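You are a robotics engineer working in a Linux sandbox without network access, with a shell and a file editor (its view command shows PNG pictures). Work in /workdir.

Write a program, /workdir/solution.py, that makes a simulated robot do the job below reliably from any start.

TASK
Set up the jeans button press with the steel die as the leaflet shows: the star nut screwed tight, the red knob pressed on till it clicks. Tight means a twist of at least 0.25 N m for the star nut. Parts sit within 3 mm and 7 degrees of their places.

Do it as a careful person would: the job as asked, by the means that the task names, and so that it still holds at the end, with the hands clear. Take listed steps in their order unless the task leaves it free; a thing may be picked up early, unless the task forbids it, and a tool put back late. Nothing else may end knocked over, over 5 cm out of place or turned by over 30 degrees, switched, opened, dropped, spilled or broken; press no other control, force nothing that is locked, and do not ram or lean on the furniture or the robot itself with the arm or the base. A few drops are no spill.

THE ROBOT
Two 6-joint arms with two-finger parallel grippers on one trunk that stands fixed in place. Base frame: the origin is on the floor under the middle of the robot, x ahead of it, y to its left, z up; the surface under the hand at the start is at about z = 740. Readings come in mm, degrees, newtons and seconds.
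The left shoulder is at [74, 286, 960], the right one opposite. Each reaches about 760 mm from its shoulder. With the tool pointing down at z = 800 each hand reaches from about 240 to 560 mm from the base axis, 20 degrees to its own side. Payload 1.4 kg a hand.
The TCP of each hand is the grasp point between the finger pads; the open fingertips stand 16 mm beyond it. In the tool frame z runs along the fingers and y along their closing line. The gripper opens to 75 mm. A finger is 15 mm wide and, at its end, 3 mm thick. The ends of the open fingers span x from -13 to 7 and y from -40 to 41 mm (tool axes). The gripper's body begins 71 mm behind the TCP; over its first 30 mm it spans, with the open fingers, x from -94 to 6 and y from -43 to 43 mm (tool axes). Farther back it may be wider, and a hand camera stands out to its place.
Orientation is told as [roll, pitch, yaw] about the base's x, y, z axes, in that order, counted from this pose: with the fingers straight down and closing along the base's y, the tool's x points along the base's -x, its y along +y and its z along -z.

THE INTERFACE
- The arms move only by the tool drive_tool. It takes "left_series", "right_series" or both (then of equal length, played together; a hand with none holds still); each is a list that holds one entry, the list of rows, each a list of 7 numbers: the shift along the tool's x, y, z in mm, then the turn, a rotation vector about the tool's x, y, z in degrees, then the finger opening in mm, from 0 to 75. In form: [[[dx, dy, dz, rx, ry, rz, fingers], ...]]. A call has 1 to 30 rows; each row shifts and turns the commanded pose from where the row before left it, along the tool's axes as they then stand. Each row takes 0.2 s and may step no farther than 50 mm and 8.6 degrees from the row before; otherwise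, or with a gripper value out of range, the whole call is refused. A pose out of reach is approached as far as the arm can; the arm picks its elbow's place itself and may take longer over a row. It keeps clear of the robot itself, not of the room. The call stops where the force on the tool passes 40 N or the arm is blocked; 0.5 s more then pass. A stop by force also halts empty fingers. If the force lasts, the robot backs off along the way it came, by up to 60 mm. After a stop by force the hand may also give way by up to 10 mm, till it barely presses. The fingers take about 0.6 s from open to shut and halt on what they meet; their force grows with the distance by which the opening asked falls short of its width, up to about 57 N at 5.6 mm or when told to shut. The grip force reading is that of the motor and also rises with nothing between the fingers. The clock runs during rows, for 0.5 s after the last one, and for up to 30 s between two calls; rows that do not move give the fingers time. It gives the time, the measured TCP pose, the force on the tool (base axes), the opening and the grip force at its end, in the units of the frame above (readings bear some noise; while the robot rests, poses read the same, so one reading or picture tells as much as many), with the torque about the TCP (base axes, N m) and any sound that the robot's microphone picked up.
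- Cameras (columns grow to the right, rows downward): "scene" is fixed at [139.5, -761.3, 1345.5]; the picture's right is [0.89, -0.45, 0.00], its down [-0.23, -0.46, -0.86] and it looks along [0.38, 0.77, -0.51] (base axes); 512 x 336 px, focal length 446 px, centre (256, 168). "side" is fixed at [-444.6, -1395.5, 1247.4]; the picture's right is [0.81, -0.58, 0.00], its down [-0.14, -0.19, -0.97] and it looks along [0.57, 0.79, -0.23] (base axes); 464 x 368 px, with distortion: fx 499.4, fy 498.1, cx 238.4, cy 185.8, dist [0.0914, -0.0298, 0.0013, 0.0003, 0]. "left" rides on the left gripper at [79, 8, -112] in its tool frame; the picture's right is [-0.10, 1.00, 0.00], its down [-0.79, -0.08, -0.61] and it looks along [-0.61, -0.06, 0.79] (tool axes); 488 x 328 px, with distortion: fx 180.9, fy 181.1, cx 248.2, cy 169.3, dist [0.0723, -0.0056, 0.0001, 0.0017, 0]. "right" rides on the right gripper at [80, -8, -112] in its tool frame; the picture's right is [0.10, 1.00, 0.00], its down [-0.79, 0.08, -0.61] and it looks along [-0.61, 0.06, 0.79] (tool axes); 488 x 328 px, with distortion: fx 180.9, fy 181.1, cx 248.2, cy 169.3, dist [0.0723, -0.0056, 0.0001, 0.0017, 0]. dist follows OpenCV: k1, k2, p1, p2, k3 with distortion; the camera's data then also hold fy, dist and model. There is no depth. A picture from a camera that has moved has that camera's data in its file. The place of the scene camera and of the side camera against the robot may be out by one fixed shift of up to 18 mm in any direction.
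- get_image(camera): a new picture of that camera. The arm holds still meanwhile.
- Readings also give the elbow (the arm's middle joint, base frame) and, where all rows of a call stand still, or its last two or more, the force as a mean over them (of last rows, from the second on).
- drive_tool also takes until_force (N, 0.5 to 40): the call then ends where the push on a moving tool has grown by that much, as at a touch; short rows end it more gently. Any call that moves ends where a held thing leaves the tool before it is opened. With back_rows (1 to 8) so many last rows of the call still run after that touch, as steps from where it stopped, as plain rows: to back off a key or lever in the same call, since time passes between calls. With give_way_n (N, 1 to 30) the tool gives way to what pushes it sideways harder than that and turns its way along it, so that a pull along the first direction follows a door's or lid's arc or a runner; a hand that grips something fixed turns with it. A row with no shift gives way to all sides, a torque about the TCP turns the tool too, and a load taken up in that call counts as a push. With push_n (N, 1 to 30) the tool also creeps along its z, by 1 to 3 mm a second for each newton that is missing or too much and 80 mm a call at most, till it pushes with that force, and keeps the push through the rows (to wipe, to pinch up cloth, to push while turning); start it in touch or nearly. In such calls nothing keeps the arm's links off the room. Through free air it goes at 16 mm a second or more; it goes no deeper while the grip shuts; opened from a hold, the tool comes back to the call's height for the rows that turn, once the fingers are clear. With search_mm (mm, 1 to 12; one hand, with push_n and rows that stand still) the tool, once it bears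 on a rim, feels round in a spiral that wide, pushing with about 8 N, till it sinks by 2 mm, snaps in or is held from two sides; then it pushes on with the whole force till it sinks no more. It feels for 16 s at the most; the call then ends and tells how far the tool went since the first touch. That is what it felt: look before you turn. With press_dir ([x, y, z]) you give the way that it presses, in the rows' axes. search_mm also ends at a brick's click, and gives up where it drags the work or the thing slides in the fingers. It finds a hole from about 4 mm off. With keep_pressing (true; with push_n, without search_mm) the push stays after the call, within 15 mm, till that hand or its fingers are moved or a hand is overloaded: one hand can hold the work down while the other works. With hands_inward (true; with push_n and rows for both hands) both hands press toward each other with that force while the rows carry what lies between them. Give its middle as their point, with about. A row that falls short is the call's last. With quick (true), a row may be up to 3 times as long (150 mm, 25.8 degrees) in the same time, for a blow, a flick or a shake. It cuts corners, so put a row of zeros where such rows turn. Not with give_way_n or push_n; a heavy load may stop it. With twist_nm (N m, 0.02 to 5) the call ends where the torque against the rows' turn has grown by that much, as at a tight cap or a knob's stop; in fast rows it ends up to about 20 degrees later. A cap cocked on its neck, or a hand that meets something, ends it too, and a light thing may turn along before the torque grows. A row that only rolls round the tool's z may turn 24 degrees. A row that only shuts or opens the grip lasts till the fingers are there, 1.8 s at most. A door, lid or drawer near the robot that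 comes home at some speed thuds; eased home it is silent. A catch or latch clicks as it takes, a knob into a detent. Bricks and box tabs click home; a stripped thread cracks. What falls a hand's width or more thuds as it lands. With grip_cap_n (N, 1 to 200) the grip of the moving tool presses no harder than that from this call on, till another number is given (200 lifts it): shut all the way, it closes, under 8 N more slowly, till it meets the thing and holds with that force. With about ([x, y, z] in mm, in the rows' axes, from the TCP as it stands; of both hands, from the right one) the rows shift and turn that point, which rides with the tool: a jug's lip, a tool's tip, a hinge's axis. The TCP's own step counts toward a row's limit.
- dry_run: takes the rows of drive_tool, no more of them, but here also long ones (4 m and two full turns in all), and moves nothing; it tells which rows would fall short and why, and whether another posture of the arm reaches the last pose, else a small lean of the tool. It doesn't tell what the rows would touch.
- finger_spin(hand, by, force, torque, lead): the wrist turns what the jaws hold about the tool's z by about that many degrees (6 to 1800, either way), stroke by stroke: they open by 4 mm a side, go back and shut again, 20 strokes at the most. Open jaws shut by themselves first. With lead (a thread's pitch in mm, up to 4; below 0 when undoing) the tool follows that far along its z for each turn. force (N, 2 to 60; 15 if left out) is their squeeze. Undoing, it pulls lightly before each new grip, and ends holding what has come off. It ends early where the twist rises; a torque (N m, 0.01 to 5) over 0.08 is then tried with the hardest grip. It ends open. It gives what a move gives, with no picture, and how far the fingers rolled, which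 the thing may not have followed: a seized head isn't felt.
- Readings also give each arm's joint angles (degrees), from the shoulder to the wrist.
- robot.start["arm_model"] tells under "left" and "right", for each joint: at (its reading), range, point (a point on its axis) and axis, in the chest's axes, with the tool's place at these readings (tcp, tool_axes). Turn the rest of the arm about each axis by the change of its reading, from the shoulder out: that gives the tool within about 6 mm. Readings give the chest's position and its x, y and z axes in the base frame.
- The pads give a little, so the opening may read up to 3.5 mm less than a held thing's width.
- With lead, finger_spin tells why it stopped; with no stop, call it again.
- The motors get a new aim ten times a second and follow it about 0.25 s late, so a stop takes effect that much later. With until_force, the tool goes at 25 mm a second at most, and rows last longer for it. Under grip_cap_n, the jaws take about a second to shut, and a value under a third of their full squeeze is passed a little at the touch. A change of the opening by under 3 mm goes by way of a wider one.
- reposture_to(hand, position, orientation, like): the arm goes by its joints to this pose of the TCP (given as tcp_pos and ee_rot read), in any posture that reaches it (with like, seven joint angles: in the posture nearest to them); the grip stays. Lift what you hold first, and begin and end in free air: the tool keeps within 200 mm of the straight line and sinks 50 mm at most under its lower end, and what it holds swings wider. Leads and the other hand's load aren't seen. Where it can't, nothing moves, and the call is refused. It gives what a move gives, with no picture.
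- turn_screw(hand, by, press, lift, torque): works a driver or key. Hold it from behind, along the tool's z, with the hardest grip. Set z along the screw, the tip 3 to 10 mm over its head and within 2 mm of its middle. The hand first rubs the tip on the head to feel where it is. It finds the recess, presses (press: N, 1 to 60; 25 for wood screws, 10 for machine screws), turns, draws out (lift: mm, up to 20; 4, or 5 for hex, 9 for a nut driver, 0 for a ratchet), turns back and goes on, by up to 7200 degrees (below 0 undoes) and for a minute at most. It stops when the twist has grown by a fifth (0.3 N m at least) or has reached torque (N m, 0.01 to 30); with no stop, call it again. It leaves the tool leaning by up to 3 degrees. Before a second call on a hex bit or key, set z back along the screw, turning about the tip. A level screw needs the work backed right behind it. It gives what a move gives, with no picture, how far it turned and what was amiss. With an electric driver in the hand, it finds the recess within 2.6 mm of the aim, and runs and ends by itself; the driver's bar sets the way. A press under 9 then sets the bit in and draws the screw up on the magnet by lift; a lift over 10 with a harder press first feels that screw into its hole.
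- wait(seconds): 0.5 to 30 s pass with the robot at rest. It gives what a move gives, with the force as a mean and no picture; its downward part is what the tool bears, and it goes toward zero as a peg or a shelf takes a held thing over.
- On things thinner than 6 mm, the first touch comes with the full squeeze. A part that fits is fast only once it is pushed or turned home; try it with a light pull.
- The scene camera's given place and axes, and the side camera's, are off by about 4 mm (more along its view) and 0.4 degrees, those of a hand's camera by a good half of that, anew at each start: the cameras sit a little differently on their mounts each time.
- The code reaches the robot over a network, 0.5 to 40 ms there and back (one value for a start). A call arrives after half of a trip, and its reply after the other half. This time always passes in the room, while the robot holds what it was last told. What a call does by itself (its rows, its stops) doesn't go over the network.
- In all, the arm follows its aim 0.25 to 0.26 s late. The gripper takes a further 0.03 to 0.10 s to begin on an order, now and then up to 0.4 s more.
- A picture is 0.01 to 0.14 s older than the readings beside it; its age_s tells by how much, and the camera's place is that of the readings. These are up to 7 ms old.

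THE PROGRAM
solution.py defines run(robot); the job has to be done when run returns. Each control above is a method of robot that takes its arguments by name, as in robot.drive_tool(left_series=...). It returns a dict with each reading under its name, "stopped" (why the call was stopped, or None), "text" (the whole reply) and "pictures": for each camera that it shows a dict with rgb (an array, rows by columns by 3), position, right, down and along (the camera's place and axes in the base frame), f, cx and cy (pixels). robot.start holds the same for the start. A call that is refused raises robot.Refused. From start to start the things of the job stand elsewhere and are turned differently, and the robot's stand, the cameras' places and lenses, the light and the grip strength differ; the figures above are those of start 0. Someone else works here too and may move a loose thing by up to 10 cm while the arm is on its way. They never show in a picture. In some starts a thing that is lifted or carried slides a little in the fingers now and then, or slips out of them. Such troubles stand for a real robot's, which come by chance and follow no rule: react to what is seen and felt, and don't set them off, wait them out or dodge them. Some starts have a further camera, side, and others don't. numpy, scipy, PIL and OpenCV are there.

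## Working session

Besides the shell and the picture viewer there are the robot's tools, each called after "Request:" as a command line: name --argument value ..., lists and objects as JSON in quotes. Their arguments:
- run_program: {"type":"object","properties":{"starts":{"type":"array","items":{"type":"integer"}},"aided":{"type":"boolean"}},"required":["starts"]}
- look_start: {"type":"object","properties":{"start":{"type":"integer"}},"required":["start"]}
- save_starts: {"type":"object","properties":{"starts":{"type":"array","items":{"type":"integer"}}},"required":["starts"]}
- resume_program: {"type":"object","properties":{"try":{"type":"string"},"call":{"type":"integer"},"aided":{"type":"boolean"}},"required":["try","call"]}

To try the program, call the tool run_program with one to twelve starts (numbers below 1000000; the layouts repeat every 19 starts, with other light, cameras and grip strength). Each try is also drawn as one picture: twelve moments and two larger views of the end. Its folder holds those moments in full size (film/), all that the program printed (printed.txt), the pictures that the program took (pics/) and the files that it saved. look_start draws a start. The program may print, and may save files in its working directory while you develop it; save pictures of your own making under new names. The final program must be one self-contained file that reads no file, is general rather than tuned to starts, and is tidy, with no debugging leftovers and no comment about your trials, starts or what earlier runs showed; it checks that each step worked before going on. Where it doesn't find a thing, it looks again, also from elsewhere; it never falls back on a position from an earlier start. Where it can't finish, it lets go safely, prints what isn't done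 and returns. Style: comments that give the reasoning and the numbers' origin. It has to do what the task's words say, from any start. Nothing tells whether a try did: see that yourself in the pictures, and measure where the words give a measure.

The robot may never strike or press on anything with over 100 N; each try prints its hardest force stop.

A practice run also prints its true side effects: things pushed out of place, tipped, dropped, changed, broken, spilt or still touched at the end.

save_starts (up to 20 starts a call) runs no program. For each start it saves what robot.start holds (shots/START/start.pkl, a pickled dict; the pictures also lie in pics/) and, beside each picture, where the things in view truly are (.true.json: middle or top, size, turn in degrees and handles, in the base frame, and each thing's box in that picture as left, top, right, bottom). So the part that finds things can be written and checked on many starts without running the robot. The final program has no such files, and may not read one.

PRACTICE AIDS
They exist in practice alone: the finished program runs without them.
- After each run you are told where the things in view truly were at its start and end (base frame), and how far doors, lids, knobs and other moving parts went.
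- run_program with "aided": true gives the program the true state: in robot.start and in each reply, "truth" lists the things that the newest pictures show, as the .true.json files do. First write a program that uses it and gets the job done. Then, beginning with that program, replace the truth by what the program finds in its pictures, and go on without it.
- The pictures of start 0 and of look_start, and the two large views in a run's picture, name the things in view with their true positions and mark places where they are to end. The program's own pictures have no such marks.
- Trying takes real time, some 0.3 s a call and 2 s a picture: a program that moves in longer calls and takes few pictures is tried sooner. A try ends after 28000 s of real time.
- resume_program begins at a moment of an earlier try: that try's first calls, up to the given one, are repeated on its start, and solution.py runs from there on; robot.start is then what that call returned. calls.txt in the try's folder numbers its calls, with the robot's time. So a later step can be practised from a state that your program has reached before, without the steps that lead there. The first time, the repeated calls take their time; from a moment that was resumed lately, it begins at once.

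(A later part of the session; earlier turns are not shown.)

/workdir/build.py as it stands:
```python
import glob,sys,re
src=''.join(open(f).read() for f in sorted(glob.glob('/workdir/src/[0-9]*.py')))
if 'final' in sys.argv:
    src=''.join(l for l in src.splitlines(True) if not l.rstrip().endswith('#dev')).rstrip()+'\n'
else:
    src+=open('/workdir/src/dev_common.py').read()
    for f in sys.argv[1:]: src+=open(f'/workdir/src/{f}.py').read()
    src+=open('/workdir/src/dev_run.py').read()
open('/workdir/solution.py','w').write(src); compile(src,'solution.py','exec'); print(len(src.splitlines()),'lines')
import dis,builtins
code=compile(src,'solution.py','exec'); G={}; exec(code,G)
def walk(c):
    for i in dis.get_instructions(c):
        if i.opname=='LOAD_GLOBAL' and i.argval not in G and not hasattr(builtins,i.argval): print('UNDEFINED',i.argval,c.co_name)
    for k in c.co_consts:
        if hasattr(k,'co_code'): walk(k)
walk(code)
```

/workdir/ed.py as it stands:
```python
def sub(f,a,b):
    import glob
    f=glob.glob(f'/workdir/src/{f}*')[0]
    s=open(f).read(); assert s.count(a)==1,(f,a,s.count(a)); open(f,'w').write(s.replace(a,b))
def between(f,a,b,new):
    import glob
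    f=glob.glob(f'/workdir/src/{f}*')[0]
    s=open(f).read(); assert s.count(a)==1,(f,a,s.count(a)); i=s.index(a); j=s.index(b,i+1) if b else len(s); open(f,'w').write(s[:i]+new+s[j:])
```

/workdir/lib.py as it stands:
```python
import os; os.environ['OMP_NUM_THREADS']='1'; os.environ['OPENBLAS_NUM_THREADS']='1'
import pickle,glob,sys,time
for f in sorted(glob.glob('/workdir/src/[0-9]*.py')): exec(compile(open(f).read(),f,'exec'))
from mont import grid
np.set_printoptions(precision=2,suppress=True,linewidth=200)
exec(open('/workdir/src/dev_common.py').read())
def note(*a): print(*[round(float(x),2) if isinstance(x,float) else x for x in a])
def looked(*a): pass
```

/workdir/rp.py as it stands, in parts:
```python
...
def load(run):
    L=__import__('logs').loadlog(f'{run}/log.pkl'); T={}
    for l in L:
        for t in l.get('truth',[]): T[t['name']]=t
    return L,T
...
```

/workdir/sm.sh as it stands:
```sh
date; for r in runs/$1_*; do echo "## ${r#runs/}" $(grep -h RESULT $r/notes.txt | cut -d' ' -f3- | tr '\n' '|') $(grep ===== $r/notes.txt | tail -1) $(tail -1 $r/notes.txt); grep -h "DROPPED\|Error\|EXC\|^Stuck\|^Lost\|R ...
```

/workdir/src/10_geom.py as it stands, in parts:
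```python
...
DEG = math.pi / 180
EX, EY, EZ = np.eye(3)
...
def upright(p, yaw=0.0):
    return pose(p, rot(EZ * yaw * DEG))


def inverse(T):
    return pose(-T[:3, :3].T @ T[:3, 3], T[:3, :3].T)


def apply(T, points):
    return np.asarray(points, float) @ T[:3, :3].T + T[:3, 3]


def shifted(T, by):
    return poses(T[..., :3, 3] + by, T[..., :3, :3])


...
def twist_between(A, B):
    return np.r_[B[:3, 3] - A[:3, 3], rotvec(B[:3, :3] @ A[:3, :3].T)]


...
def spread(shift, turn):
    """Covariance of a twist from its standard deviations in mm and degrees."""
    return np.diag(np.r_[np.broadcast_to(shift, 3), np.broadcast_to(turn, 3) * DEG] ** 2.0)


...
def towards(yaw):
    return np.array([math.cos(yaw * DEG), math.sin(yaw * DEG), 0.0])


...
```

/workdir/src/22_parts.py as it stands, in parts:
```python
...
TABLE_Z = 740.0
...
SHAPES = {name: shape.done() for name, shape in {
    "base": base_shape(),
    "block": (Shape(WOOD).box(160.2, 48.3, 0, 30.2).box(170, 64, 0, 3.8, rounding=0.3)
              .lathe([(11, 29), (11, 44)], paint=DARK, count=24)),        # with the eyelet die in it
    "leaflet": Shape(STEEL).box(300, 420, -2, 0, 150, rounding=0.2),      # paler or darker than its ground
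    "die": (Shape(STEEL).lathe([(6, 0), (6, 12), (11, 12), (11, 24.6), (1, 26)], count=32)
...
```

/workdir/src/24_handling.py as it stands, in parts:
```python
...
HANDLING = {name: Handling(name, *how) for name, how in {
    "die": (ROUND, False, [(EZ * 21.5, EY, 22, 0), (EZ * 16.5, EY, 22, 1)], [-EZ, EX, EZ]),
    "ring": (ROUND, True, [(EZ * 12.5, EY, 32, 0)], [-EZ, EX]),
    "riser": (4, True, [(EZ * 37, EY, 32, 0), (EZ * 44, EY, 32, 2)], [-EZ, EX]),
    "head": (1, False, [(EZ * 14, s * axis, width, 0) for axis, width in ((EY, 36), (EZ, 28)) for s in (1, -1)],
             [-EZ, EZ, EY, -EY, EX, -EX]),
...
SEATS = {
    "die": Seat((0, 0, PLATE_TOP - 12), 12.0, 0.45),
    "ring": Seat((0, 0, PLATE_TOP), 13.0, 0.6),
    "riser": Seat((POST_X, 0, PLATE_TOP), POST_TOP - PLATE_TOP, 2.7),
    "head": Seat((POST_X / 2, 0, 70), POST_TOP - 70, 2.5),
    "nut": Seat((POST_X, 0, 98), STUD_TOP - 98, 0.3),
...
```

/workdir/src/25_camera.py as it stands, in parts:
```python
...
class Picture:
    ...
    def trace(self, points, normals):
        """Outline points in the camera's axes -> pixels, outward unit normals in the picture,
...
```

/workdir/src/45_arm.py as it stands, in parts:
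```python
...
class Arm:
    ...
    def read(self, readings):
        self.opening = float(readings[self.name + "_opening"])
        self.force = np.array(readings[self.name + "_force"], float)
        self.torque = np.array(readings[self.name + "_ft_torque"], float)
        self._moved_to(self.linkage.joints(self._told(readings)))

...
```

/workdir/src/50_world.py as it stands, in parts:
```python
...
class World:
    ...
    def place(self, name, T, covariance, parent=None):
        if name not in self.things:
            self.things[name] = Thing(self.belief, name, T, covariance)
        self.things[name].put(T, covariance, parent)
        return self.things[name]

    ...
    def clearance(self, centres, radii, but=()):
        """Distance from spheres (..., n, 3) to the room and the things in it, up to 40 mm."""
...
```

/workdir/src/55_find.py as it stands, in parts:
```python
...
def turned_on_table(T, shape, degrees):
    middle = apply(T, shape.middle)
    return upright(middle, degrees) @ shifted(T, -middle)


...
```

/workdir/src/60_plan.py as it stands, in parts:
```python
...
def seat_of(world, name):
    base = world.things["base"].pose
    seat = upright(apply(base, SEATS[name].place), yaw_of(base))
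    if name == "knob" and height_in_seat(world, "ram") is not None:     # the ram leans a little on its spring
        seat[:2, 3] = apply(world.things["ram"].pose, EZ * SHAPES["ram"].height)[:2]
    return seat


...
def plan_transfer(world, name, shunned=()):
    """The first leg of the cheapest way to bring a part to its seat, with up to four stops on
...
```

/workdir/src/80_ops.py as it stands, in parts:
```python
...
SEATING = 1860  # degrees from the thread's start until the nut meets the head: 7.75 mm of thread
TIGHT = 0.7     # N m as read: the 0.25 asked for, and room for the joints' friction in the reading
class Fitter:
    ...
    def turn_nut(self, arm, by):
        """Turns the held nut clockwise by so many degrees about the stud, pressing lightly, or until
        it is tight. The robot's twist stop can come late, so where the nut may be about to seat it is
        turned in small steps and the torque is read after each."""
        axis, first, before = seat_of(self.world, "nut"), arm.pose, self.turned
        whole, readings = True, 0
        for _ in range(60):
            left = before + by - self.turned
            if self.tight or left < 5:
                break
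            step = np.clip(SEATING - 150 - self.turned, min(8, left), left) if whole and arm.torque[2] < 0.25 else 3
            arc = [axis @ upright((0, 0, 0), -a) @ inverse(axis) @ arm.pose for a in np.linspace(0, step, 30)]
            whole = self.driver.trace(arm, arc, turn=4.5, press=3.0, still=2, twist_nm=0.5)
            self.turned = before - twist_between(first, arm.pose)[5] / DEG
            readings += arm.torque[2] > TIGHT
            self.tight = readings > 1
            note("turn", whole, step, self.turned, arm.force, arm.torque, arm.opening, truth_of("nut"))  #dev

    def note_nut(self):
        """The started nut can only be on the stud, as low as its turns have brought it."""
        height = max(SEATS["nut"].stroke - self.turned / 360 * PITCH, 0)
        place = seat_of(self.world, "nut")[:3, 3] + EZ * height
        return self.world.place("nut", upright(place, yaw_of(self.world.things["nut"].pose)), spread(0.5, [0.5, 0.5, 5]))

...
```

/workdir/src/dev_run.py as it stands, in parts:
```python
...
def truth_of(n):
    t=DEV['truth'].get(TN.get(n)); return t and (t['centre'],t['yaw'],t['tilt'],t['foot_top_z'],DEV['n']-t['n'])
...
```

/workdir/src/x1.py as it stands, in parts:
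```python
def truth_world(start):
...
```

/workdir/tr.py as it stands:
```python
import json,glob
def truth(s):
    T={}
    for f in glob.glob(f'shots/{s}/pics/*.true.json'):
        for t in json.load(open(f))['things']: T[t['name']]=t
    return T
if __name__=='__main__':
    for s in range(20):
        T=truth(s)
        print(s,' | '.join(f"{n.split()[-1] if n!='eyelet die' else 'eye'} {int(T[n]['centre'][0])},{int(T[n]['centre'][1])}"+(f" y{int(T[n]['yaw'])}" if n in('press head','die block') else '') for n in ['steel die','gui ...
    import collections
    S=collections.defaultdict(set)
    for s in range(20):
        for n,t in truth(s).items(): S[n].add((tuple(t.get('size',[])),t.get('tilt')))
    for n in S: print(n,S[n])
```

Request:
run_program --starts '[2,3,5,6,7,8]' --aided true

```text
start 2: the program ran to its end; ended at 846 s after 573 calls; force stops 0; side effects: none; picture: runs/019_start2/film.png
truly, at the start (base frame, mm): steel die middle [466.0, 104.0, 753.0], turned 142.0 degrees; guide ring middle [334.0, -19.0, 749.0], turned -69.0 degrees; square riser middle [628.0, -60.0, 765.0], turned -3.0 degrees; press head middle [444.0, 265.0, 754.0], turned 30.0 degrees; return spring middle [290.0, -216.0, 754.0], turned -102.0 degrees; ram middle [468.0, -196.0, 783.0], turned 34.0 degrees; star nut middle [592.0, 191.0, 750.0], turned -36.0 degrees; palm knob middle [544.0, -207.0, 756.0], turned -52.0 degrees; yellow t-shirt middle [406.0, -336.0, 761.0], its own corners (two of the hem, then the upper outer ends) [[339.0, -299.0, 742.0], [456.0, -421.0, 742.0], [464.0, -389.0, 780.0], [356.0, -232.0, 741.0]], the middle of its top edge [503.0, -355.0, 744.0], 24% lying open; eyelet die middle [480.0, -115.0, 771.0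], turned -90.0 degrees; die block middle [480.0, -115.0, 755.0], turned -90.0 degrees
truly, at the end (base frame, mm): steel die middle [465.0, 30.0, 761.0], turned 45.0 degrees; guide ring middle [465.0, 30.0, 769.0], turned -108.0 degrees; square riser middle [541.0, 30.0, 785.0], turned 0.0 degrees; press head middle [503.0, 30.0, 824.0], turned -90.0 degrees; return spring middle [465.0, 30.0, 847.0], turned -93.0 degrees; ram middle [465.0, 30.0, 840.0], turned 61.0 degrees; star nut middle [541.0, 30.0, 848.0], turned -79.0 degrees; palm knob middle [465.0, 30.0, 890.0], turned -12.0 degrees; yellow t-shirt middle [406.0, -336.0, 761.0], its own corners (two of the hem, then the upper outer ends) [[339.0, -299.0, 742.0], [456.0, -421.0, 742.0], [464.0, -389.0, 780.0], [356.0, -232.0, 741.0]], the middle of its top edge [503.0, -355.0, 744.0], 24% lying open; eyelet die middle [480.0, -115.0, 771.0], turned -90.0 degrees; die block middle [480.0, -115.0, 755.0], turned -90.0 degrees
The press is set up.

start 3: the program ran to its end; ended at 792 s after 550 calls; force stops 0; side effects: none; picture: runs/019_start3/film.png
truly, at the start (base frame, mm): steel die middle [438.0, -113.0, 753.0], turned 85.0 degrees; guide ring middle [407.0, 96.0, 749.0], turned -105.0 degrees; square riser middle [633.0, 68.0, 765.0], turned -63.0 degrees; press head middle [443.0, 213.0, 754.0], turned 49.0 degrees; return spring middle [378.0, -239.0, 754.0], turned -12.0 degrees; ram middle [523.0, 122.0, 783.0], turned -42.0 degrees; star nut middle [323.0, -125.0, 750.0], turned 77.0 degrees; palm knob middle [370.0, -2.0, 756.0], turned -106.0 degrees; eyelet die middle [480.0, -165.0, 771.0], turned -90.0 degrees; yellow t-shirt middle [406.0, -387.0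, 761.0], its own corners (two of the hem, then the upper outer ends) [[339.0, -349.0, 742.0], [456.0, -472.0, 742.0], [464.0, -439.0, 780.0], [356.0, -282.0, 741.0]], the middle of its top edge [503.0, -406.0, 744.0], 24% lying open; die block middle [480.0, -165.0, 755.0], turned -90.0 degrees
truly, at the end (base frame, mm): steel die middle [465.0, -20.0, 761.0], turned 129.0 degrees; guide ring middle [464.0, -20.0, 769.0], turned -156.0 degrees; square riser middle [541.0, -20.0, 785.0], turned 0.0 degrees; press head middle [503.0, -20.0, 824.0], turned -90.0 degrees; return spring middle [465.0, -20.0, 847.0], turned -27.0 degrees; ram middle [465.0, -20.0, 840.0], turned -58.0 degrees; star nut middle [541.0, -20.0, 848.0], turned 60.0 degrees; palm knob middle [465.0, -20.0, 890.0], turned -146.0 degrees; yellow t-shirt middle [406.0, -387.0, 761.0], its own corners (two of the hem, then the upper outer ends) [[339.0, -349.0, 742.0], [456.0, -472.0, 742.0], [464.0, -439.0, 780.0], [356.0, -282.0, 741.0]], the middle of its top edge [503.0, -406.0, 744.0], 24% lying open; eyelet die middle [480.0, -165.0, 771.0], turned -90.0 degrees; die block middle [480.0, -165.0, 755.0], turned -90.0 degrees
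The press is set up.

start 5: the program ran to its end; ended at 763 s after 548 calls; force stops 0; side effects: none; picture: runs/019_start5/film.png
truly, at the start (base frame, mm): steel die middle [356.0, -110.0, 753.0], turned 107.0 degrees; guide ring middle [324.0, 65.0, 749.0], turned 2.0 degrees; square riser middle [493.0, 106.0, 765.0], turned -9.0 degrees; press head middle [570.0, 212.0, 754.0], turned 40.0 degrees; return spring middle [598.0, -88.0, 754.0], turned 27.0 degrees; ram middle [549.0, -246.0, 783.0], turned 53.0 degrees; star nut middle [354.0, 178.0, 750.0], turned -176.0 degrees; palm knob middle [392.0, -244.0, 756.0], turned -135.0 degrees; eyelet die middle [480.0, -165.0, 771.0], turned -90.0 degrees; die block middle [480.0, -165.0, 755.0], turned -90.0 degrees; yellow t-shirt middle [406.0, -387.0, 761.0], its own corners (two of the hem, then the upper outer ends) [[339.0, -349.0, 742.0], [456.0, -472.0, 742.0], [464.0, -439.0, 780.0], [356.0, -282.0, 741.0]], the middle of its top edge [503.0, -406.0, 744.0], 24% lying open
truly, at the end (base frame, mm): steel die middle [465.0, -20.0, 761.0], turned -168.0 degrees; guide ring middle [465.0, -19.0, 769.0], turned 38.0 degrees; square riser middle [541.0, -20.0, 785.0], turned 0.0 degrees; press head middle [503.0, -20.0, 824.0], turned -90.0 degrees; return spring middle [465.0, -20.0, 847.0], turned 28.0 degrees; ram middle [465.0, -20.0, 840.0], turned 71.0 degrees; star nut middle [541.0, -20.0, 848.0], turned 136.0 degrees; palm knob middle [465.0, -20.0, 890.0], turned -130.0 degrees; yellow t-shirt middle [406.0, -387.0, 761.0], its own corners (two of the hem, then the upper outer ends) [[339.0, -349.0, 742.0], [456.0, -472.0, 742.0], [464.0, -439.0, 780.0],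 [356.0, -282.0, 741.0]], the middle of its top edge [503.0, -406.0, 744.0], 24% lying open; eyelet die middle [480.0, -165.0, 771.0], turned -90.0 degrees; die block middle [480.0, -165.0, 755.0], turned -90.0 degrees
The press is set up.

start 6: the program ran to its end; ended at 789 s after 524 calls; force stops 0; side effects: none; picture: runs/019_start6/film.png
truly, at the start (base frame, mm): steel die middle [303.0, 197.0, 753.0], turned -54.0 degrees; guide ring middle [506.0, 270.0, 749.0], turned -77.0 degrees; square riser middle [624.0, 216.0, 765.0], turned 54.0 degrees; press head middle [396.0, 278.0, 754.0], turned 22.0 degrees; return spring middle [494.0, 350.0, 754.0], turned 159.0 degrees; ram middle [575.0, -114.0, 783.0], turned 28.0 degrees; star nut middle [301.0, 290.0, 750.0], turned 172.0 degrees; palm knob middle [609.0, 54.0, 756.0], turned 176.0 degrees; yellow t-shirt middle [406.0, -236.0, 761.0], its own corners (two of the hem, then the upper outer ends) [[339.0, -199.0, 742.0], [456.0, -321.0, 742.0], [464.0, -289.0, 780.0], [356.0, -132.0, 741.0]], the middle of its top edge [503.0, -255.0, 744.0], 24% lying open; eyelet die middle [480.0, -15.0, 771.0], turned -90.0 degrees; die block middle [480.0, -15.0, 755.0], turned -90.0 degrees
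truly, at the end (base frame, mm): steel die middle [465.0, 130.0, 761.0], turned -100.0 degrees; guide ring middle [465.0, 130.0, 769.0], turned 178.0 degrees; square riser middle [541.0, 130.0, 785.0], turned 90.0 degrees; press head middle [503.0, 130.0, 824.0], turned -90.0 degrees; return spring middle [466.0, 131.0, 847.0], turned 121.0 degrees; ram middle [465.0, 131.0, 840.0], turned 60.0 degrees; star nut middle [541.0, 130.0, 848.0], turned 150.0 degrees; palm knob middle [465.0, 131.0, 890.0], turned 170.0 degrees; yellow t-shirt middle [406.0, -236.0, 761.0], its own corners (two of the hem, then the upper outer ends) [[339.0, -199.0, 742.0], [456.0, -321.0, 742.0], [464.0, -289.0, 780.0], [356.0, -132.0, 741.0]], the middle of its top edge [503.0, -255.0, 744.0], 24% lying open; eyelet die middle [480.0, -15.0, 771.0], turned -90.0 degrees; die block middle [480.0, -15.0, 755.0], turned -90.0 degrees
Trying again: the ring does not show in its place.
The press is set up.

start 7: the program ran to its end; ended at 799 s after 552 calls; force stops 0; side effects: none; picture: runs/019_start7/film.png
truly, at the start (base frame, mm): steel die middle [424.0, -100.0, 753.0], turned 119.0 degrees; guide ring middle [647.0, 62.0, 749.0], turned 147.0 degrees; square riser middle [499.0, 169.0, 765.0], turned 166.0 degrees; press head middle [422.0, 88.0, 754.0], turned -117.0 degrees; return spring middle [308.0, 59.0, 754.0], turned 38.0 degrees; ram middle [314.0, -109.0, 783.0], turned -130.0 degrees; star nut middle [438.0, 195.0, 750.0], turned -102.0 degrees; palm knob middle [374.0, -35.0, 756.0], turned 58.0 degrees; eyelet die middle [480.0, -165.0, 771.0], turned -90.0 degrees; die block middle [480.0, -165.0, 755.0], turned -90.0 degrees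; yellow t-shirt middle [406.0, -386.0, 761.0], its own corners (two of the hem, then the upper outer ends) [[339.0, -349.0, 742.0], [456.0, -471.0, 742.0], [464.0, -439.0, 780.0], [356.0, -282.0, 741.0]], the middle of its top edge [503.0, -405.0, 744.0], 24% lying open
truly, at the end (base frame, mm): steel die middle [465.0, -20.0, 761.0], turned 149.0 degrees; guide ring middle [466.0, -20.0, 769.0], turned 126.0 degrees; square riser middle [541.0, -20.0, 785.0], turned 180.0 degrees; press head middle [503.0, -20.0, 824.0], turned -90.0 degrees; return spring middle [466.0, -20.0, 847.0], turned 15.0 degrees; ram middle [465.0, -20.0, 840.0], turned -132.0 degrees; star nut middle [541.0, -20.0, 848.0], turned -145.0 degrees; palm knob middle [465.0, -20.0, 890.0], turned 73.0 degrees; yellow t-shirt middle [406.0, -386.0, 761.0], its own corners (two of the hem, then the upper outer ends) [[339.0, -349.0, 742.0], [456.0, -471.0, 742.0], [464.0, -439.0, 780.0], [356.0, -282.0, 741.0]], the middle of its top edge [503.0, -405.0, 744.0], 24% lying open; eyelet die middle [480.0, -165.0, 771.0], turned -90.0 degrees; die block middle [480.0, -165.0, 755.0], turned -90.0 degrees
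Trying again: the right arm is at the end of its reach.
The press is set up.

start 8: the program ran to its end; ended at 830 s after 569 calls; force stops 0; side effects: none; picture: runs/019_start8/film.png
truly, at the start (base frame, mm): steel die middle [469.0, -226.0, 753.0], turned 140.0 degrees; guide ring middle [477.0, 110.0, 749.0], turned -89.0 degrees; square riser middle [448.0, 186.0, 765.0], turned -39.0 degrees; press head middle [367.0, -43.0, 754.0], turned -178.0 degrees; return spring middle [299.0, -38.0, 754.0], turned -78.0 degrees; ram middle [422.0, -239.0, 783.0], turned 102.0 degrees; star nut middle [345.0, -191.0, 750.0], turned 56.0 degrees; palm knob middle [476.0, -92.0, 756.0], turned 170.0 degrees; eyelet die middle [480.0, -165.0, 771.0], turned -90.0 degrees; die block middle [480.0, -165.0, 755.0], turned -90.0 degrees; yellow t-shirt middle [406.0, -387.0, 761.0], its own corners (two of the hem, then the upper outer ends) [[339.0, -349.0, 742.0], [456.0, -472.0, 742.0], [464.0, -439.0, 780.0], [356.0, -282.0, 741.0]], the middle of its top edge [503.0, -406.0, 744.0], 24% lying open
truly, at the end (base frame, mm): steel die middle [465.0, -20.0, 761.0], turned 179.0 degrees; guide ring middle [466.0, -20.0, 769.0], turned -99.0 degrees; square riser middle [541.0, -20.0, 785.0], turned -90.0 degrees; press head middle [503.0, -20.0, 824.0], turned -90.0 degrees; return spring middle [465.0, -20.0, 847.0], turned -87.0 degrees; ram middle [465.0, -20.0, 840.0], turned 120.0 degrees; star nut middle [541.0, -20.0, 848.0], turned 40.0 degrees; palm knob middle [465.0, -20.0, 890.0], turned 125.0 degrees; yellow t-shirt middle [406.0, -387.0, 761.0], its own corners (two of the hem, then the upper outer ends) [[339.0, -349.0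, 742.0], [456.0, -472.0, 742.0], [464.0, -439.0, 780.0], [356.0, -282.0, 741.0]], the middle of its top edge [503.0, -406.0, 744.0], 24% lying open; eyelet die middle [480.0, -165.0, 771.0], turned -90.0 degrees; die block middle [480.0, -165.0, 755.0], turned -90.0 degrees
Trying again: the die does not show in its place.
The press is set up.
```

```bash
cd /workdir && sh sm.sh 019; cat > nt.sh <<'EOF'
awk -F'[][]' -v a=$2 -v b=$3 '$2>=a && $2<=b' runs/$1/notes.txt | grep -v "${4:-  look}" | cut -c1-${5:-200}
EOF
sh nt.sh 018_start9 60 200 "  look\|down"; sh nt.sh 018_start9 515 545
```

```text
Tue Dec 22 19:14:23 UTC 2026
## 019_start2 die 3 |ring 2 |riser 3 |head 3 -1|nut 3 |spring 2 |ram 3 |knob 3 |block 8 | [528] ===== knob {} [573] cpu 112 MB 322
## 019_start3 die 2 |ring 3 |riser 3 |head 3 -1|nut 2 |spring 1 |ram 3 |knob 3 |block 7 | [511] ===== knob {} [550] cpu 106 MB 335
## 019_start5 die 3 |ring 2 |riser 3 |head 2 0|nut 3 |spring 3 |ram 3 |knob 3 |block 8 | [510] ===== knob {} [548] cpu 102 MB 338
## 019_start6 die 1 |ring 1 |riser 1 |head 0 0|nut 0 |spring 1 |ram 1 |knob 2 |block 7 | [483] ===== knob {} [524] cpu 106 MB 347
[93] EXC Lost('the ring does not show in its place') ([454.0, 270.0, 749.0], -70.0, 0, [740.0, 758.0], 0)
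## 019_start7 die 4 |ring 1 |riser 2 |head 3 0|nut 3 |spring 2 |ram 5 |knob 4 |block 8 | [510] ===== knob {} [552] cpu 111 MB 351
[423] EXC Stuck('the right arm is at the end of its reach') ([541.0, -20.0, 848.0], -140.0, 0, [838.0, 859.0], 0)
## 019_start8 die 3 |ring 4 |riser 4 |head 4 -1|nut 4 |spring 3 |ram 3 |knob 3 |block 8 | [533] ===== knob {} [569] cpu 107 MB 343
[24] DROPPED picture right {'base': 0.35355203557199133}
[61] EXC Lost('the die does not show in its place') ([530.0, -224.0, 753.0], 142.0, 0, [740.0, 766.0], 0)
[62] try die 0.64 0.65 [] [ 498.   -121.49  753.  ]
[62] FOUND die 0.65 [ 497.93 -121.69  753.  ] 180.0 180.0 ([496.0, -121.0, 753.0], -107.0, 180, [740.0, 766.0], 0)
[62] RESULT die 2 t180/180 
[62] RESULT ring 1  
[62] RESULT riser 1  
[62] RESULT head 1  0
[62] RESULT nut 2  
[62] RESULT spring 2  
[62] RESULT ram 1  
[62] RESULT knob 2  
[62] RESULT block 7  
[62] ===== die {}
[62] plan die inf
[62] plan with stops 69.38
[69] grasp miss [-0.41 -1.02 -0.26] right -170 [ 23.7   56.82  69.95  49.44  81.54 -63.4 ]
[73] watch 260.0 [-0.   -0.91 -0.42] 4.36
[75] slid [0.65 0.66 0.67] [-0.01  0.    0.07  0.01 -0.23 -0.  ] [ 338.   -164.9   779.72] 179.42 ([336.0, -165.0, 780.0], -167.0, 180, [767.0, 793.0], 0)
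[82] left [ 131.67  144.14  -17.46  -89.75 -154.74   -0.35] ([333.0, -164.0, 753.0], -167.0, 180, [740.0, 766.0], 0)
[82] plan die inf
[82] plan with stops 64.91
[88] grasp miss [-1.34  0.03  0.05] right -180 [ 26.86  35.03 113.24  32.35  90.71  -0.66]
[91] watch 260.0 [-0.   -0.91 -0.42] 4.25
[93] slid [0.65 0.67 0.68] [-0.75  0.02 -0.38  0.01 -0.21  0.  ] [ 336.19 -164.65  778.21] 179.5 ([334.0, -164.0, 779.0], -167.0, 180, [766.0, 792.0], 0)
[100] left [ 130.71  144.64  -17.61  -89.36 -154.68   -0.55] ([334.0, -165.0, 753.0], -166.0, 180, [740.0, 766.0], 0)
[100] plan die inf
[100] plan with stops 64.84
[106] grasp miss [-0.65  0.75  0.09] right -180 [ 24.71  34.28 114.48  31.1   90.85  12.12]
[109] watch 260.0 [-0.   -0.91 -0.42] 4.2
[111] slid [0.69 0.71 0.71] [-0.77  0.02 -0.41  0.   -0.16 -0.  ] [ 336.22 -165.36  777.95] 179.7 ([335.0, -165.0, 779.0], -152.0, 180, [766.0, 792.0], 0)
[122] left [ 130.59  143.6   -17.65  -68.62 -164.86    0.32] ([334.0, -164.0, 753.0], -151.0, 180, [740.0, 766.0], 0)
[122] plan die inf
[122] plan with stops 64.91
[129] grasp miss [-0.62  0.05 -0.58] right -180 [ 27.19  34.98 113.09  32.5   91.12  -0.28]
[131] EXC Lost('the die slipped out of the fingers') ([334.0, -164.0, 768.0], -158.0, 148, [750.0, 787.0], 0)
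[132]   TEXT stopped in row 2 (right hand): the held thing left the tool (reset)
[136] anchor right [ 0.02 -0.06  0.15 -0.19 -0.    0.02] False
[145] try die 0.54 0.54 [] [ 327.59 -136.02  753.  ]
[145] FOUND die 0.54 [ 327.73 -136.04  752.99] 180.0 180.0 ([326.0, -135.0, 753.0], -163.0, 180, [740.0, 766.0], 0)
[145] plan die inf
[145] plan with stops 58.94
[152] grasp miss [0.94 0.67 0.18] right -130 [ 14.55  24.94 150.72 -25.31  48.62 -46.19]
[156] watch 260.0 [-0.74 -0.2  -0.64] 3.43
[158] slid [0.66 0.65 0.63] [ 0.44  0.02  0.4   0.01 -0.09 -0.01] [286.84  14.04 778.72] 90.27 ([285.0, 15.0, 779.0], -150.0, 90, [764.0, 794.0], 0)
[169] left [ 181.21  -49.48   -4.1    45.55 -111.03  118.18] ([290.0, 18.0, 751.0], -150.0, 90, [736.0, 766.0], 0)
[169] plan die 14.09
[169] plan with stops 18.7
[176] grasp miss [-0.59 -0.31  0.64] right -40 [ 38.    38.72 114.6   17.53  42.4  -75.02]
[180] watch 330.0 [-0.23 -0.88 -0.42] 8.69
[182] slid [0.56 0.46 0.5 ] [0.4  0.01 0.04 0.   0.18 0.  ] [462.46 -21.7  800.48] 0.26 ([461.0, -21.0, 800.0], -168.0, 2, [787.0, 814.0], 0)
[189] slid [0.62 0.54 0.38] [ 0.03  0.01 -0.07  0.    0.11  0.  ] [468.02 -22.2  783.89] 0.12 ([467.0, -22.0, 783.0], -168.0, 2, [770.0, 797.0], 0)
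[515]   TEXT stopped in row 3 (right hand): the torque grew by the amount asked (reset)
[515] turn False 3 1873.35 [2.8 3.1 0.8] [ 0.09 -0.04 -0.08] 38.1 ([541.0, -20.0, 848.0], -19.0, 0, [838.0, 859.0], 0)
[516]   TEXT stopped in row 4 (right hand): the torque grew by the amount asked (reset)
[516] turn False 3 1873.85 [2.5 2.2 2.4] [ 0.11 -0.12  0.04] 38.1 ([541.0, -20.0, 848.0], -19.0, 0, [838.0, 859.0], 0)
[517]   TEXT stopped in row 3 (right hand): the torque grew by the amount asked (reset)
[517] turn False 3 1874.28 [1.1 1.  1.1] [-0.05  0.09  0.  ] 38.1 ([541.0, -20.0, 848.0], -20.0, 0, [838.0, 859.0], 0)
[518]   TEXT stopped in row 2 (right hand): the torque grew by the amount asked (reset)
[518] turn False 3 1874.53 [-1.8 -0.8  0.3] [ 0.69 -0.75  0.49] 38.1 ([541.0, -20.0, 848.0], -20.0, 0, [838.0, 859.0], 0)
[519] turn True 3 1875.13 [-2.9 -4.4  1.7] [ 0.56 -0.4   0.73] 38.1 ([541.0, -20.0, 848.0], -20.0, 0, [838.0, 859.0], 0)
[520]   TEXT stopped in row 2 (right hand): the torque grew by the amount asked (reset)
[520] turn False 3 1875.13 [3.6 3.4 1.6] [-0.02  0.09  0.03] 38.1 ([541.0, -20.0, 848.0], -21.0, 0, [838.0, 859.0], 0)
[521]   TEXT stopped in row 3 (right hand): the torque grew by the amount asked (reset)
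[521] turn False 3 1875.32 [5.4 4.7 0.3] [ 0.23 -0.26  0.17] 38.1 ([541.0, -20.0, 848.0], -21.0, 0, [838.0, 859.0], 0)
[522]   TEXT stopped in row 4 (right hand): the torque grew by the amount asked (reset)
[522] turn False 3 1875.5 [1.6 0.8 1.1] [ 0.2  -0.28  0.16] 38.4 ([541.0, -20.0, 848.0], -21.0, 0, [838.0, 859.0], 0)
[523]   TEXT stopped in row 3 (right hand): the torque grew by the amount asked (reset)
[523] turn False 3 1875.34 [4.4 4.5 1.8] [ 0.2  -0.18  0.04] 38.4 ([541.0, -20.0, 848.0], -21.0, 0, [838.0, 859.0], 0)
[524]   TEXT stopped in row 3 (right hand): the torque grew by the amount asked (reset)
[524] turn False 3 1875.37 [3.5 4.1 2.4] [0.1  0.07 0.11] 38.4 ([541.0, -20.0, 848.0], -21.0, 0, [838.0, 859.0], 0)
[525]   TEXT stopped in row 4 (right hand): the torque grew by the amount asked (reset)
[525] turn False 3 1875.35 [1.4 2.4 1.4] [-0.01 -0.01  0.11] 38.4 ([541.0, -20.0, 848.0], -21.0, 0, [838.0, 859.0], 0)
[526]   TEXT stopped in row 4 (right hand): the torque grew by the amount asked (reset)
[526] turn False 3 1875.67 [-0.6 -2.2 -1.3] [ 0.75 -0.81  0.49] 38.3 ([541.0, -20.0, 848.0], -21.0, 0, [838.0, 859.0], 0)
[527] turn True 3 1876.37 [-2.5 -4.4  2. ] [ 0.5  -0.21  0.63] 38.7 ([541.0, -20.0, 848.0], -21.0, 0, [838.0, 859.0], 0)
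[527] EXC Stuck('the right arm is at the end of its reach') ([541.0, -20.0, 848.0], -21.0, 0, [838.0, 859.0], 0)
[530] strokes right 90.02 45 120.0
[532] anchor right [-0.14 -0.08 -0.06  0.1  -0.12 -0.14] False
[534] nut 1876.37 [ 0. -0. -0.] ([541.0, -20.0, 848.0], -21.0, 0, [838.0, 859.0], 0)
[538] turn True 3 1876.86 [ 4.  -0.8  3.3] [0.1  0.11 0.57] 39.7 ([541.0, -20.0, 848.0], -22.0, 0, [838.0, 859.0], 0)
[539]   TEXT stopped in row 2 (right hand): the torque grew by the amount asked (reset)
[539] turn False 3 1875.89 [-3.8 -2.1 -1.3] [0.17 0.24 0.37] 39.4 ([541.0, -20.0, 848.0], -23.0, 0, [838.0, 859.0], 0)
[540] turn True 3 1877.09 [ 4.9 -0.5  3.1] [0.07 0.3  0.98] 39.7 ([541.0, -20.0, 848.0], -23.0, 0, [838.0, 859.0], 0)
[541]   TEXT stopped in row 2 (right hand): the torque grew by the amount asked (reset)
[541] turn False 3 1877.11 [-9.6 -1.9 -1.6] [ 0.06 -0.2   0.08] 39.2 ([541.0, -20.0, 848.0], -25.0, 0, [838.0, 859.0], 0)
[542] turn True 3 1878.09 [ 4.9 -1.6  2.7] [0.08 0.38 0.88] 39.6 ([541.0, -20.0, 848.0], -26.0, 0, [838.0, 859.0], 0)
[544] tight 1878.09
[545] ===== spring {'nut': 2}
[545] plan spring 0.5
```

```bash
cd /workdir && cat > t25.py <<'EOF'
import glob,re,sys,numpy as np
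for f in sorted(sum((glob.glob(f'runs/{r}_*/notes.txt') for r in sys.argv[1:]),[])):
    R=[]
    for l in open(f):
        m=re.match(r'\[(\d+)\] turn (\w+) (\S+) (\S+) \[(.*?)\] \[(.*?)\] (\S+)',l)
        if m: R.append((m[2]=='True',float(m[3]),float(m[4]),float(m[6].split()[2]),float(m[7])))
    if not R: continue
    R=np.array(R); end=R[-1,2]; free=R[R[:,2]<end-40]; last=R[R[:,2]>=end-40]
    print(f.split('/')[1],'end',round(end),'free max %.2f stops %d'%(free[:,3].max(),(free[:,0]==0).sum()),'|',' '.join(f"{r[2]-end:.0f}:{r[3]:.2f}"+('' if r[0] else '*') for r in last[last[:,0]==1][-9:]),'stops',int((last[:,0]==0).sum()))
EOF
python3 t25.py 018 019; cat t4.py
```

```text
018_start0 end 1889 free max 0.73 stops 16 | -12:0.13 -6:0.49 -4:0.48 -2:0.63 -1:0.65 -1:0.64 -1:0.67 -0:0.66 0:0.74 stops 36
018_start1 end 1848 free max 0.10 stops 2 | -24:0.19 -17:0.29 -14:0.36 -12:0.37 -9:0.46 -6:0.54 -4:0.66 -2:0.76 0:0.88 stops 0
018_start10 end 1876 free max 0.25 stops 0 | -5:0.68 -4:0.67 -3:0.66 -3:0.66 -2:0.67 -1:0.60 -1:0.63 -0:0.76 0:0.77 stops 18
018_start12 end 1888 free max 0.12 stops 0 | -35:0.44 -32:0.21 -22:-0.15 -14:-0.04 -9:0.32 -7:0.39 -5:0.68 -3:0.79 0:0.91 stops 3
018_start9 end 1878 free max 0.15 stops 1 | -22:0.42 -19:0.40 -16:0.43 -12:0.56 -3:0.73 -2:0.63 -1:0.57 -1:0.98 0:0.88 stops 28
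019_start2 end 1877 free max 0.12 stops 0 | -25:0.28 -22:0.28 -19:0.33 -17:0.26 -13:0.35 -9:0.33 -6:0.51 -4:0.78 0:0.85 stops 13
019_start3 end 1853 free max 0.14 stops 1 | -29:0.10 -22:0.17 -15:0.32 -12:0.46 -10:0.52 -7:0.60 -4:0.63 -2:0.82 0:0.80 stops 1
019_start5 end 1851 free max 0.14 stops 0 | -26:0.16 -19:0.25 -16:0.30 -14:0.38 -11:0.41 -8:0.49 -5:0.65 -3:0.79 0:0.80 stops 0
019_start6 end 1858 free max 0.12 stops 0 | -33:0.07 -24:0.15 -17:0.28 -10:0.33 -8:0.46 -4:0.46 -3:0.56 -2:0.79 0:1.24 stops 5
019_start7 end 1882 free max 0.15 stops 0 | -21:0.36 -17:0.33 -16:0.31 -13:0.40 -10:0.43 -6:0.65 -5:0.70 -1:1.07 0:0.81 stops 21
019_start8 end 1877 free max 0.16 stops 0 | -26:0.27 -23:0.28 -21:0.40 -17:0.33 -14:0.45 -9:0.55 -5:0.52 -1:0.75 0:0.90 stops 28
exec(open('lib.py').read())
from tr import truth
exec(open('src/x1.py').read())
def note(*a): OUT.append(a[-1])
for s in range(19):
    st=pickle.load(open(f'shots/{s}/start.pkl','rb')); st['truth']=list(truth(s).values()); w=truth_world(st); t0=time.time(); o=[]
    for n in SEATS:
        OUT=[]
        try:
            t=plan_transfer(w,n); o.append(f"{n} {t.arm.name[0]}{LEANS[t.grip%72]} {OUT[-1]:.0f}"+('*' if t.stop is not None else ''))
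        except Stuck: o.append(n+' FAIL')
        w.place(n,seat_of(w,n),spread(1,1))
    print(s,' | '.join(o),round(time.time()-t0,1))
```

```bash
cd /workdir && cat par.sh && cat src/x1.py | head -24 && cat > e.py <<'EOF'
from ed import *
between('80','        axis, first, before = seat_of','    def note_nut','''        axis, first, before, whole = seat_of(self.world, "nut"), arm.pose, self.turned, True
        for _ in range(40):
            left = before + by - self.turned
            if self.tight or left < 5:
                break
            step = np.clip(SEATING - 150 - self.turned, min(8, left), left) if whole and arm.torque[2] < 0.25 else 3
            arc = [axis @ upright((0, 0, 0), -a) @ inverse(axis) @ arm.pose for a in np.linspace(0, step, 30)]
            whole = self.driver.trace(arm, arc, turn=4.5, press=3.0, still=2, twist_nm=0.5 if step > 8 else 1.1)
            self.turned = before - twist_between(first, arm.pose)[5] / DEG
            self.tight = arm.torque[2] > TIGHT
            note("turn", whole, step, self.turned, arm.force, arm.torque, arm.opening, truth_of("nut"))  #dev

''')
sub('24','(EZ * 16.5, EY, 22, 1)','(EZ * 13.5, EY, 22, 1)')
EOF
python3 e.py && python3 build.py && cat > t26.py <<'EOF'
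exec(open('lib.py').read())
from tr import truth
exec(open('src/x1.py').read())
def note(*a): OUT.append(a[-1])
half=int(sys.argv[1]); N=int(os.environ.get('N',6)); only=os.environ.get('ONLY')
cases=[(n,r,k) for n in SEATS for r in range(len(HANDLING[n].rests)) for k in range(N) if not only or f'{n}{r}' in only.split(',')]
for n,r,k in cases[half::2]:
    rng=np.random.default_rng(k*100+r*10+list(SEATS).index(n)); s=int(rng.integers(19))
    st=pickle.load(open(f'shots/{s}/start.pkl','rb')); st['truth']=list(truth(s).values()); w=truth_world(st)
    for m in SEATS:
        if m==n: break
        w.place(m,seat_of(w,m),spread(1,1))
    at=w.things[n].middle
    while True:
        p=at+towards(rng.uniform(0,360))*rng.uniform(0,90); T=upright([p[0],p[1],TABLE_Z],rng.uniform(0,360))@HANDLING[n].rests[r]
        P=apply(T,SHAPES[n].points); P=P[P[:,2]>TABLE_Z+4]
        if w.clearance(P,0.0,[n]).min()>3 and p[0]>240: break
    w.place(n,T,spread(1,1)); o=[]
    for leg in range(7):
        OUT=[]
        try: t=plan_transfer(w,n)
        except Stuck: o.append('FAIL'); break
        o.append(f"{OUT[-1]:.0f}")
        if t.stop is None: break
        w.place(n,turned_on_table(shifted(t.stop,rng.normal(0,[2,2,.3])),SHAPES[n],rng.normal(0,3)),spread(1,1))
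    print(f'{n}{r}',f'k{k}s{s}({p[0]:.0f},{p[1]:.0f})'+'>'.join(o),flush=True)
EOF
cat > mc.sh <<'EOF'
python3 t26.py 0 > o0.txt 2>&1 & python3 t26.py 1 > o1.txt 2>&1; wait; cat o0.txt o1.txt | sort -s -k1,1 | awk '{if($1!=p){printf "\n%s:",$1;p=$1} printf " %s",$2} END{print ""}'
EOF
time sh mc.sh
```

```text
python3 $1 0 $2 $3 > o0.txt 2>&1 & python3 $1 1 $2 $3 > o1.txt 2>&1; wait; cat o0.txt o1.txt
def truth_world(start):
    w=World(start); T={t['name']:t for t in start['truth']}; rng=np.random.default_rng(0)
    tp={n:true_pose(n,T[m]) for n,m in TN.items() if m in T}
    special={(506,-196):(465,-20),(447,-134):(465,-20),(436,-103):(415,30)}.get(tuple(map(int,T['die block']['centre'][:2])))
    tp['base']=upright([*special,740]) if special else tp['block']@pose([-15,145,0])
    for n in tp: w.place(n,twisted(tp[n],rng.normal(size=6)*[1,1,0,0,0,.01]),spread([2,2,.05],[.02,.02,1.5]))
    w.floor=ConvexHull([t.pose[:2,3] for t in w.things.values()]).equations
    for h in w.arms: w.measure_mount(w.stamp(Picture(h,start['pictures'][h])))
    return w
def survey(d):
    w=d.world; b=w.things['base'].middle
    for arm in w.arms.values(): d.travel(arm,PARKED)
    d.look('scene')
    for arm in w.arms.values():
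        done=[]
        for k in range(5):
            q,eyes,cost=viewpoints(w,arm,b,(320,) if k<2 else (240,280),(40,55,70))
            if not len(q): continue
            for e in done: cost+=3*np.exp(-np.linalg.norm(q-e,axis=1)/50)
            done.append(q[cost.argmin()]); d.travel(arm,done[-1]); d.look(arm.name)
        d.travel(arm,PARKED)
def refind(d,name):
    for c in ('scene','left','right'): d.shoot(c)
    t=DEV['truth'][TN[name]]; note('REFIND',name,t); T=true_pose(name,t)
2391 lines

die0: k0s16(593,-43)5 k2s0(488,-74)5 k4s15(488,115)2 k1s14(318,-143)2 k3s0(491,-147)3 k5s12(614,-96)5
die1: k0s14(327,-129)28>14 k2s5(341,-144)19 k4s6(359,144)11 k1s11(457,48)35>13 k3s2(466,126)14 k5s4(494,294)22>12
die2: k0s16(582,-44)51>25 k2s15(522,232)46>13 k4s11(480,-108)61>23>11 k1s6(324,205)40>19>10 k3s5(350,-127)36>11 k5s5(346,-102)37>11
head0: k0s15(345,66)8 k2s6(392,286)1 k4s12(463,94)1 k1s10(567,233)1 k3s7(359,125)1 k5s4(260,266)1
head1: k0s17(572,231)16>4 k2s3(433,179)17>4 k4s5(568,213)25>16>4 k1s5(578,224)17>4 k3s5(502,229)17>4 k5s18(359,189)16>4
head2: k0s0(351,70)17>4 k2s6(345,312)21>4 k4s9(304,157)16>4 k1s0(377,86)16>4 k3s15(349,-9)20>5 k5s5(601,211)25>12>1
head3: k0s16(289,67)19>6 k2s1(243,409)19>5 k4s5(552,200)25>16>4 k1s9(355,180)18>5 k3s5(595,170)26>13>1 k5s11(362,118)23>11
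head4: k0s9(389,183)7 k2s17(550,140)13>4 k4s3(386,236)5 k1s17(541,184)5 k3s0(379,91)5 k5s15(318,-40)5
head5: k0s14(459,165)13>1 k2s11(411,173)17>2 k4s13(368,141)14>2 k1s13(397,125)14>2 k3s2(507,288)17>2 k5s12(421,84)13>0
knob0: k0s17(368,-222)1 k2s2(466,-204)1 k4s3(368,87)1 k1s2(501,-200)1 k3s18(293,-225)1 k5s13(550,142)1
knob1: k0s14(273,-76)FAIL k2s14(307,-138)FAIL k4s3(305,30)FAIL k1s2(518,-208)FAIL k3s3(395,84)FAIL k5s11(295,-39)FAIL
knob2: k0s0(313,-55)2 k2s7(360,-33)2 k4s18(298,-141)4 k1s9(294,-77)2 k3s7(384,18)4 k5s17(283,-175)4
nut0: k0s13(290,16)2 k2s14(292,-24)1 k4s17(283,-55)2 k1s13(371,4)2 k3s14(299,7)1 k5s16(495,211)1
nut1: k0s2(552,240)FAIL k2s0(314,-234)FAIL k4s18(528,138)FAIL k1s3(348,-95)FAIL k3s8(330,-257)FAIL k5s17(314,-77)FAIL
nut2: k0s7(396,224)10>1 k2s15(560,294)2 k4s6(301,315)1 k1s16(461,118)2 k3s9(339,-32)2 k5s1(283,252)1
ram0: k0s8(403,-211)1 k2s10(264,-55)1 k4s15(493,-156)1 k1s10(343,-110)1 k3s15(411,-185)1 k5s11(562,97)1
ram1: k0s10(325,-110)3 k2s18(525,-271)6 k4s12(292,-243)9 k1s4(326,155)12 k3s0(536,-142)FAIL k5s4(387,163)13
ram2: k0s16(492,-242)37>3 k2s16(466,-330)39>4 k4s1(418,167)37>4 k1s5(554,-248)38>4 k3s4(317,173)40>5 k5s10(341,-110)37>4
ring0: k0s8(491,107)1 k2s5(283,56)1 k4s8(474,114)1 k1s5(280,121)1 k3s4(289,159)0 k5s17(311,104)1
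ring1: k0s2(281,-18)8 k2s3(395,110)12 k4s4(344,128)7 k1s9(376,-43)6 k3s6(454,249)19 k5s14(535,-12)20>7
riser0: k0s15(586,121)2 k2s3(562,93)6 k4s13(564,150)3 k1s8(382,148)2 k3s15(616,71)4 k5s3(578,119)3
riser1: k0s11(518,107)10 k2s0(561,143)7 k4s16(472,84)9 k1s3(671,8)FAIL k3s0(540,140)11 k5s6(625,215)FAIL
spring0: k0s12(564,-222)0 k2s10(645,363)1 k4s6(511,410)0 k1s5(606,-89)1 k3s6(479,312)0 k5s15(550,-180)1
spring1: k0s17(370,-6)9 k2s16(272,-55)10 k4s6(484,275)10 k1s11(442,69)7 k3s12(568,-198)12 k5s2(360,-168)11
real	1m41.763s
user	3m12.249s
sys	0m1.392s
```

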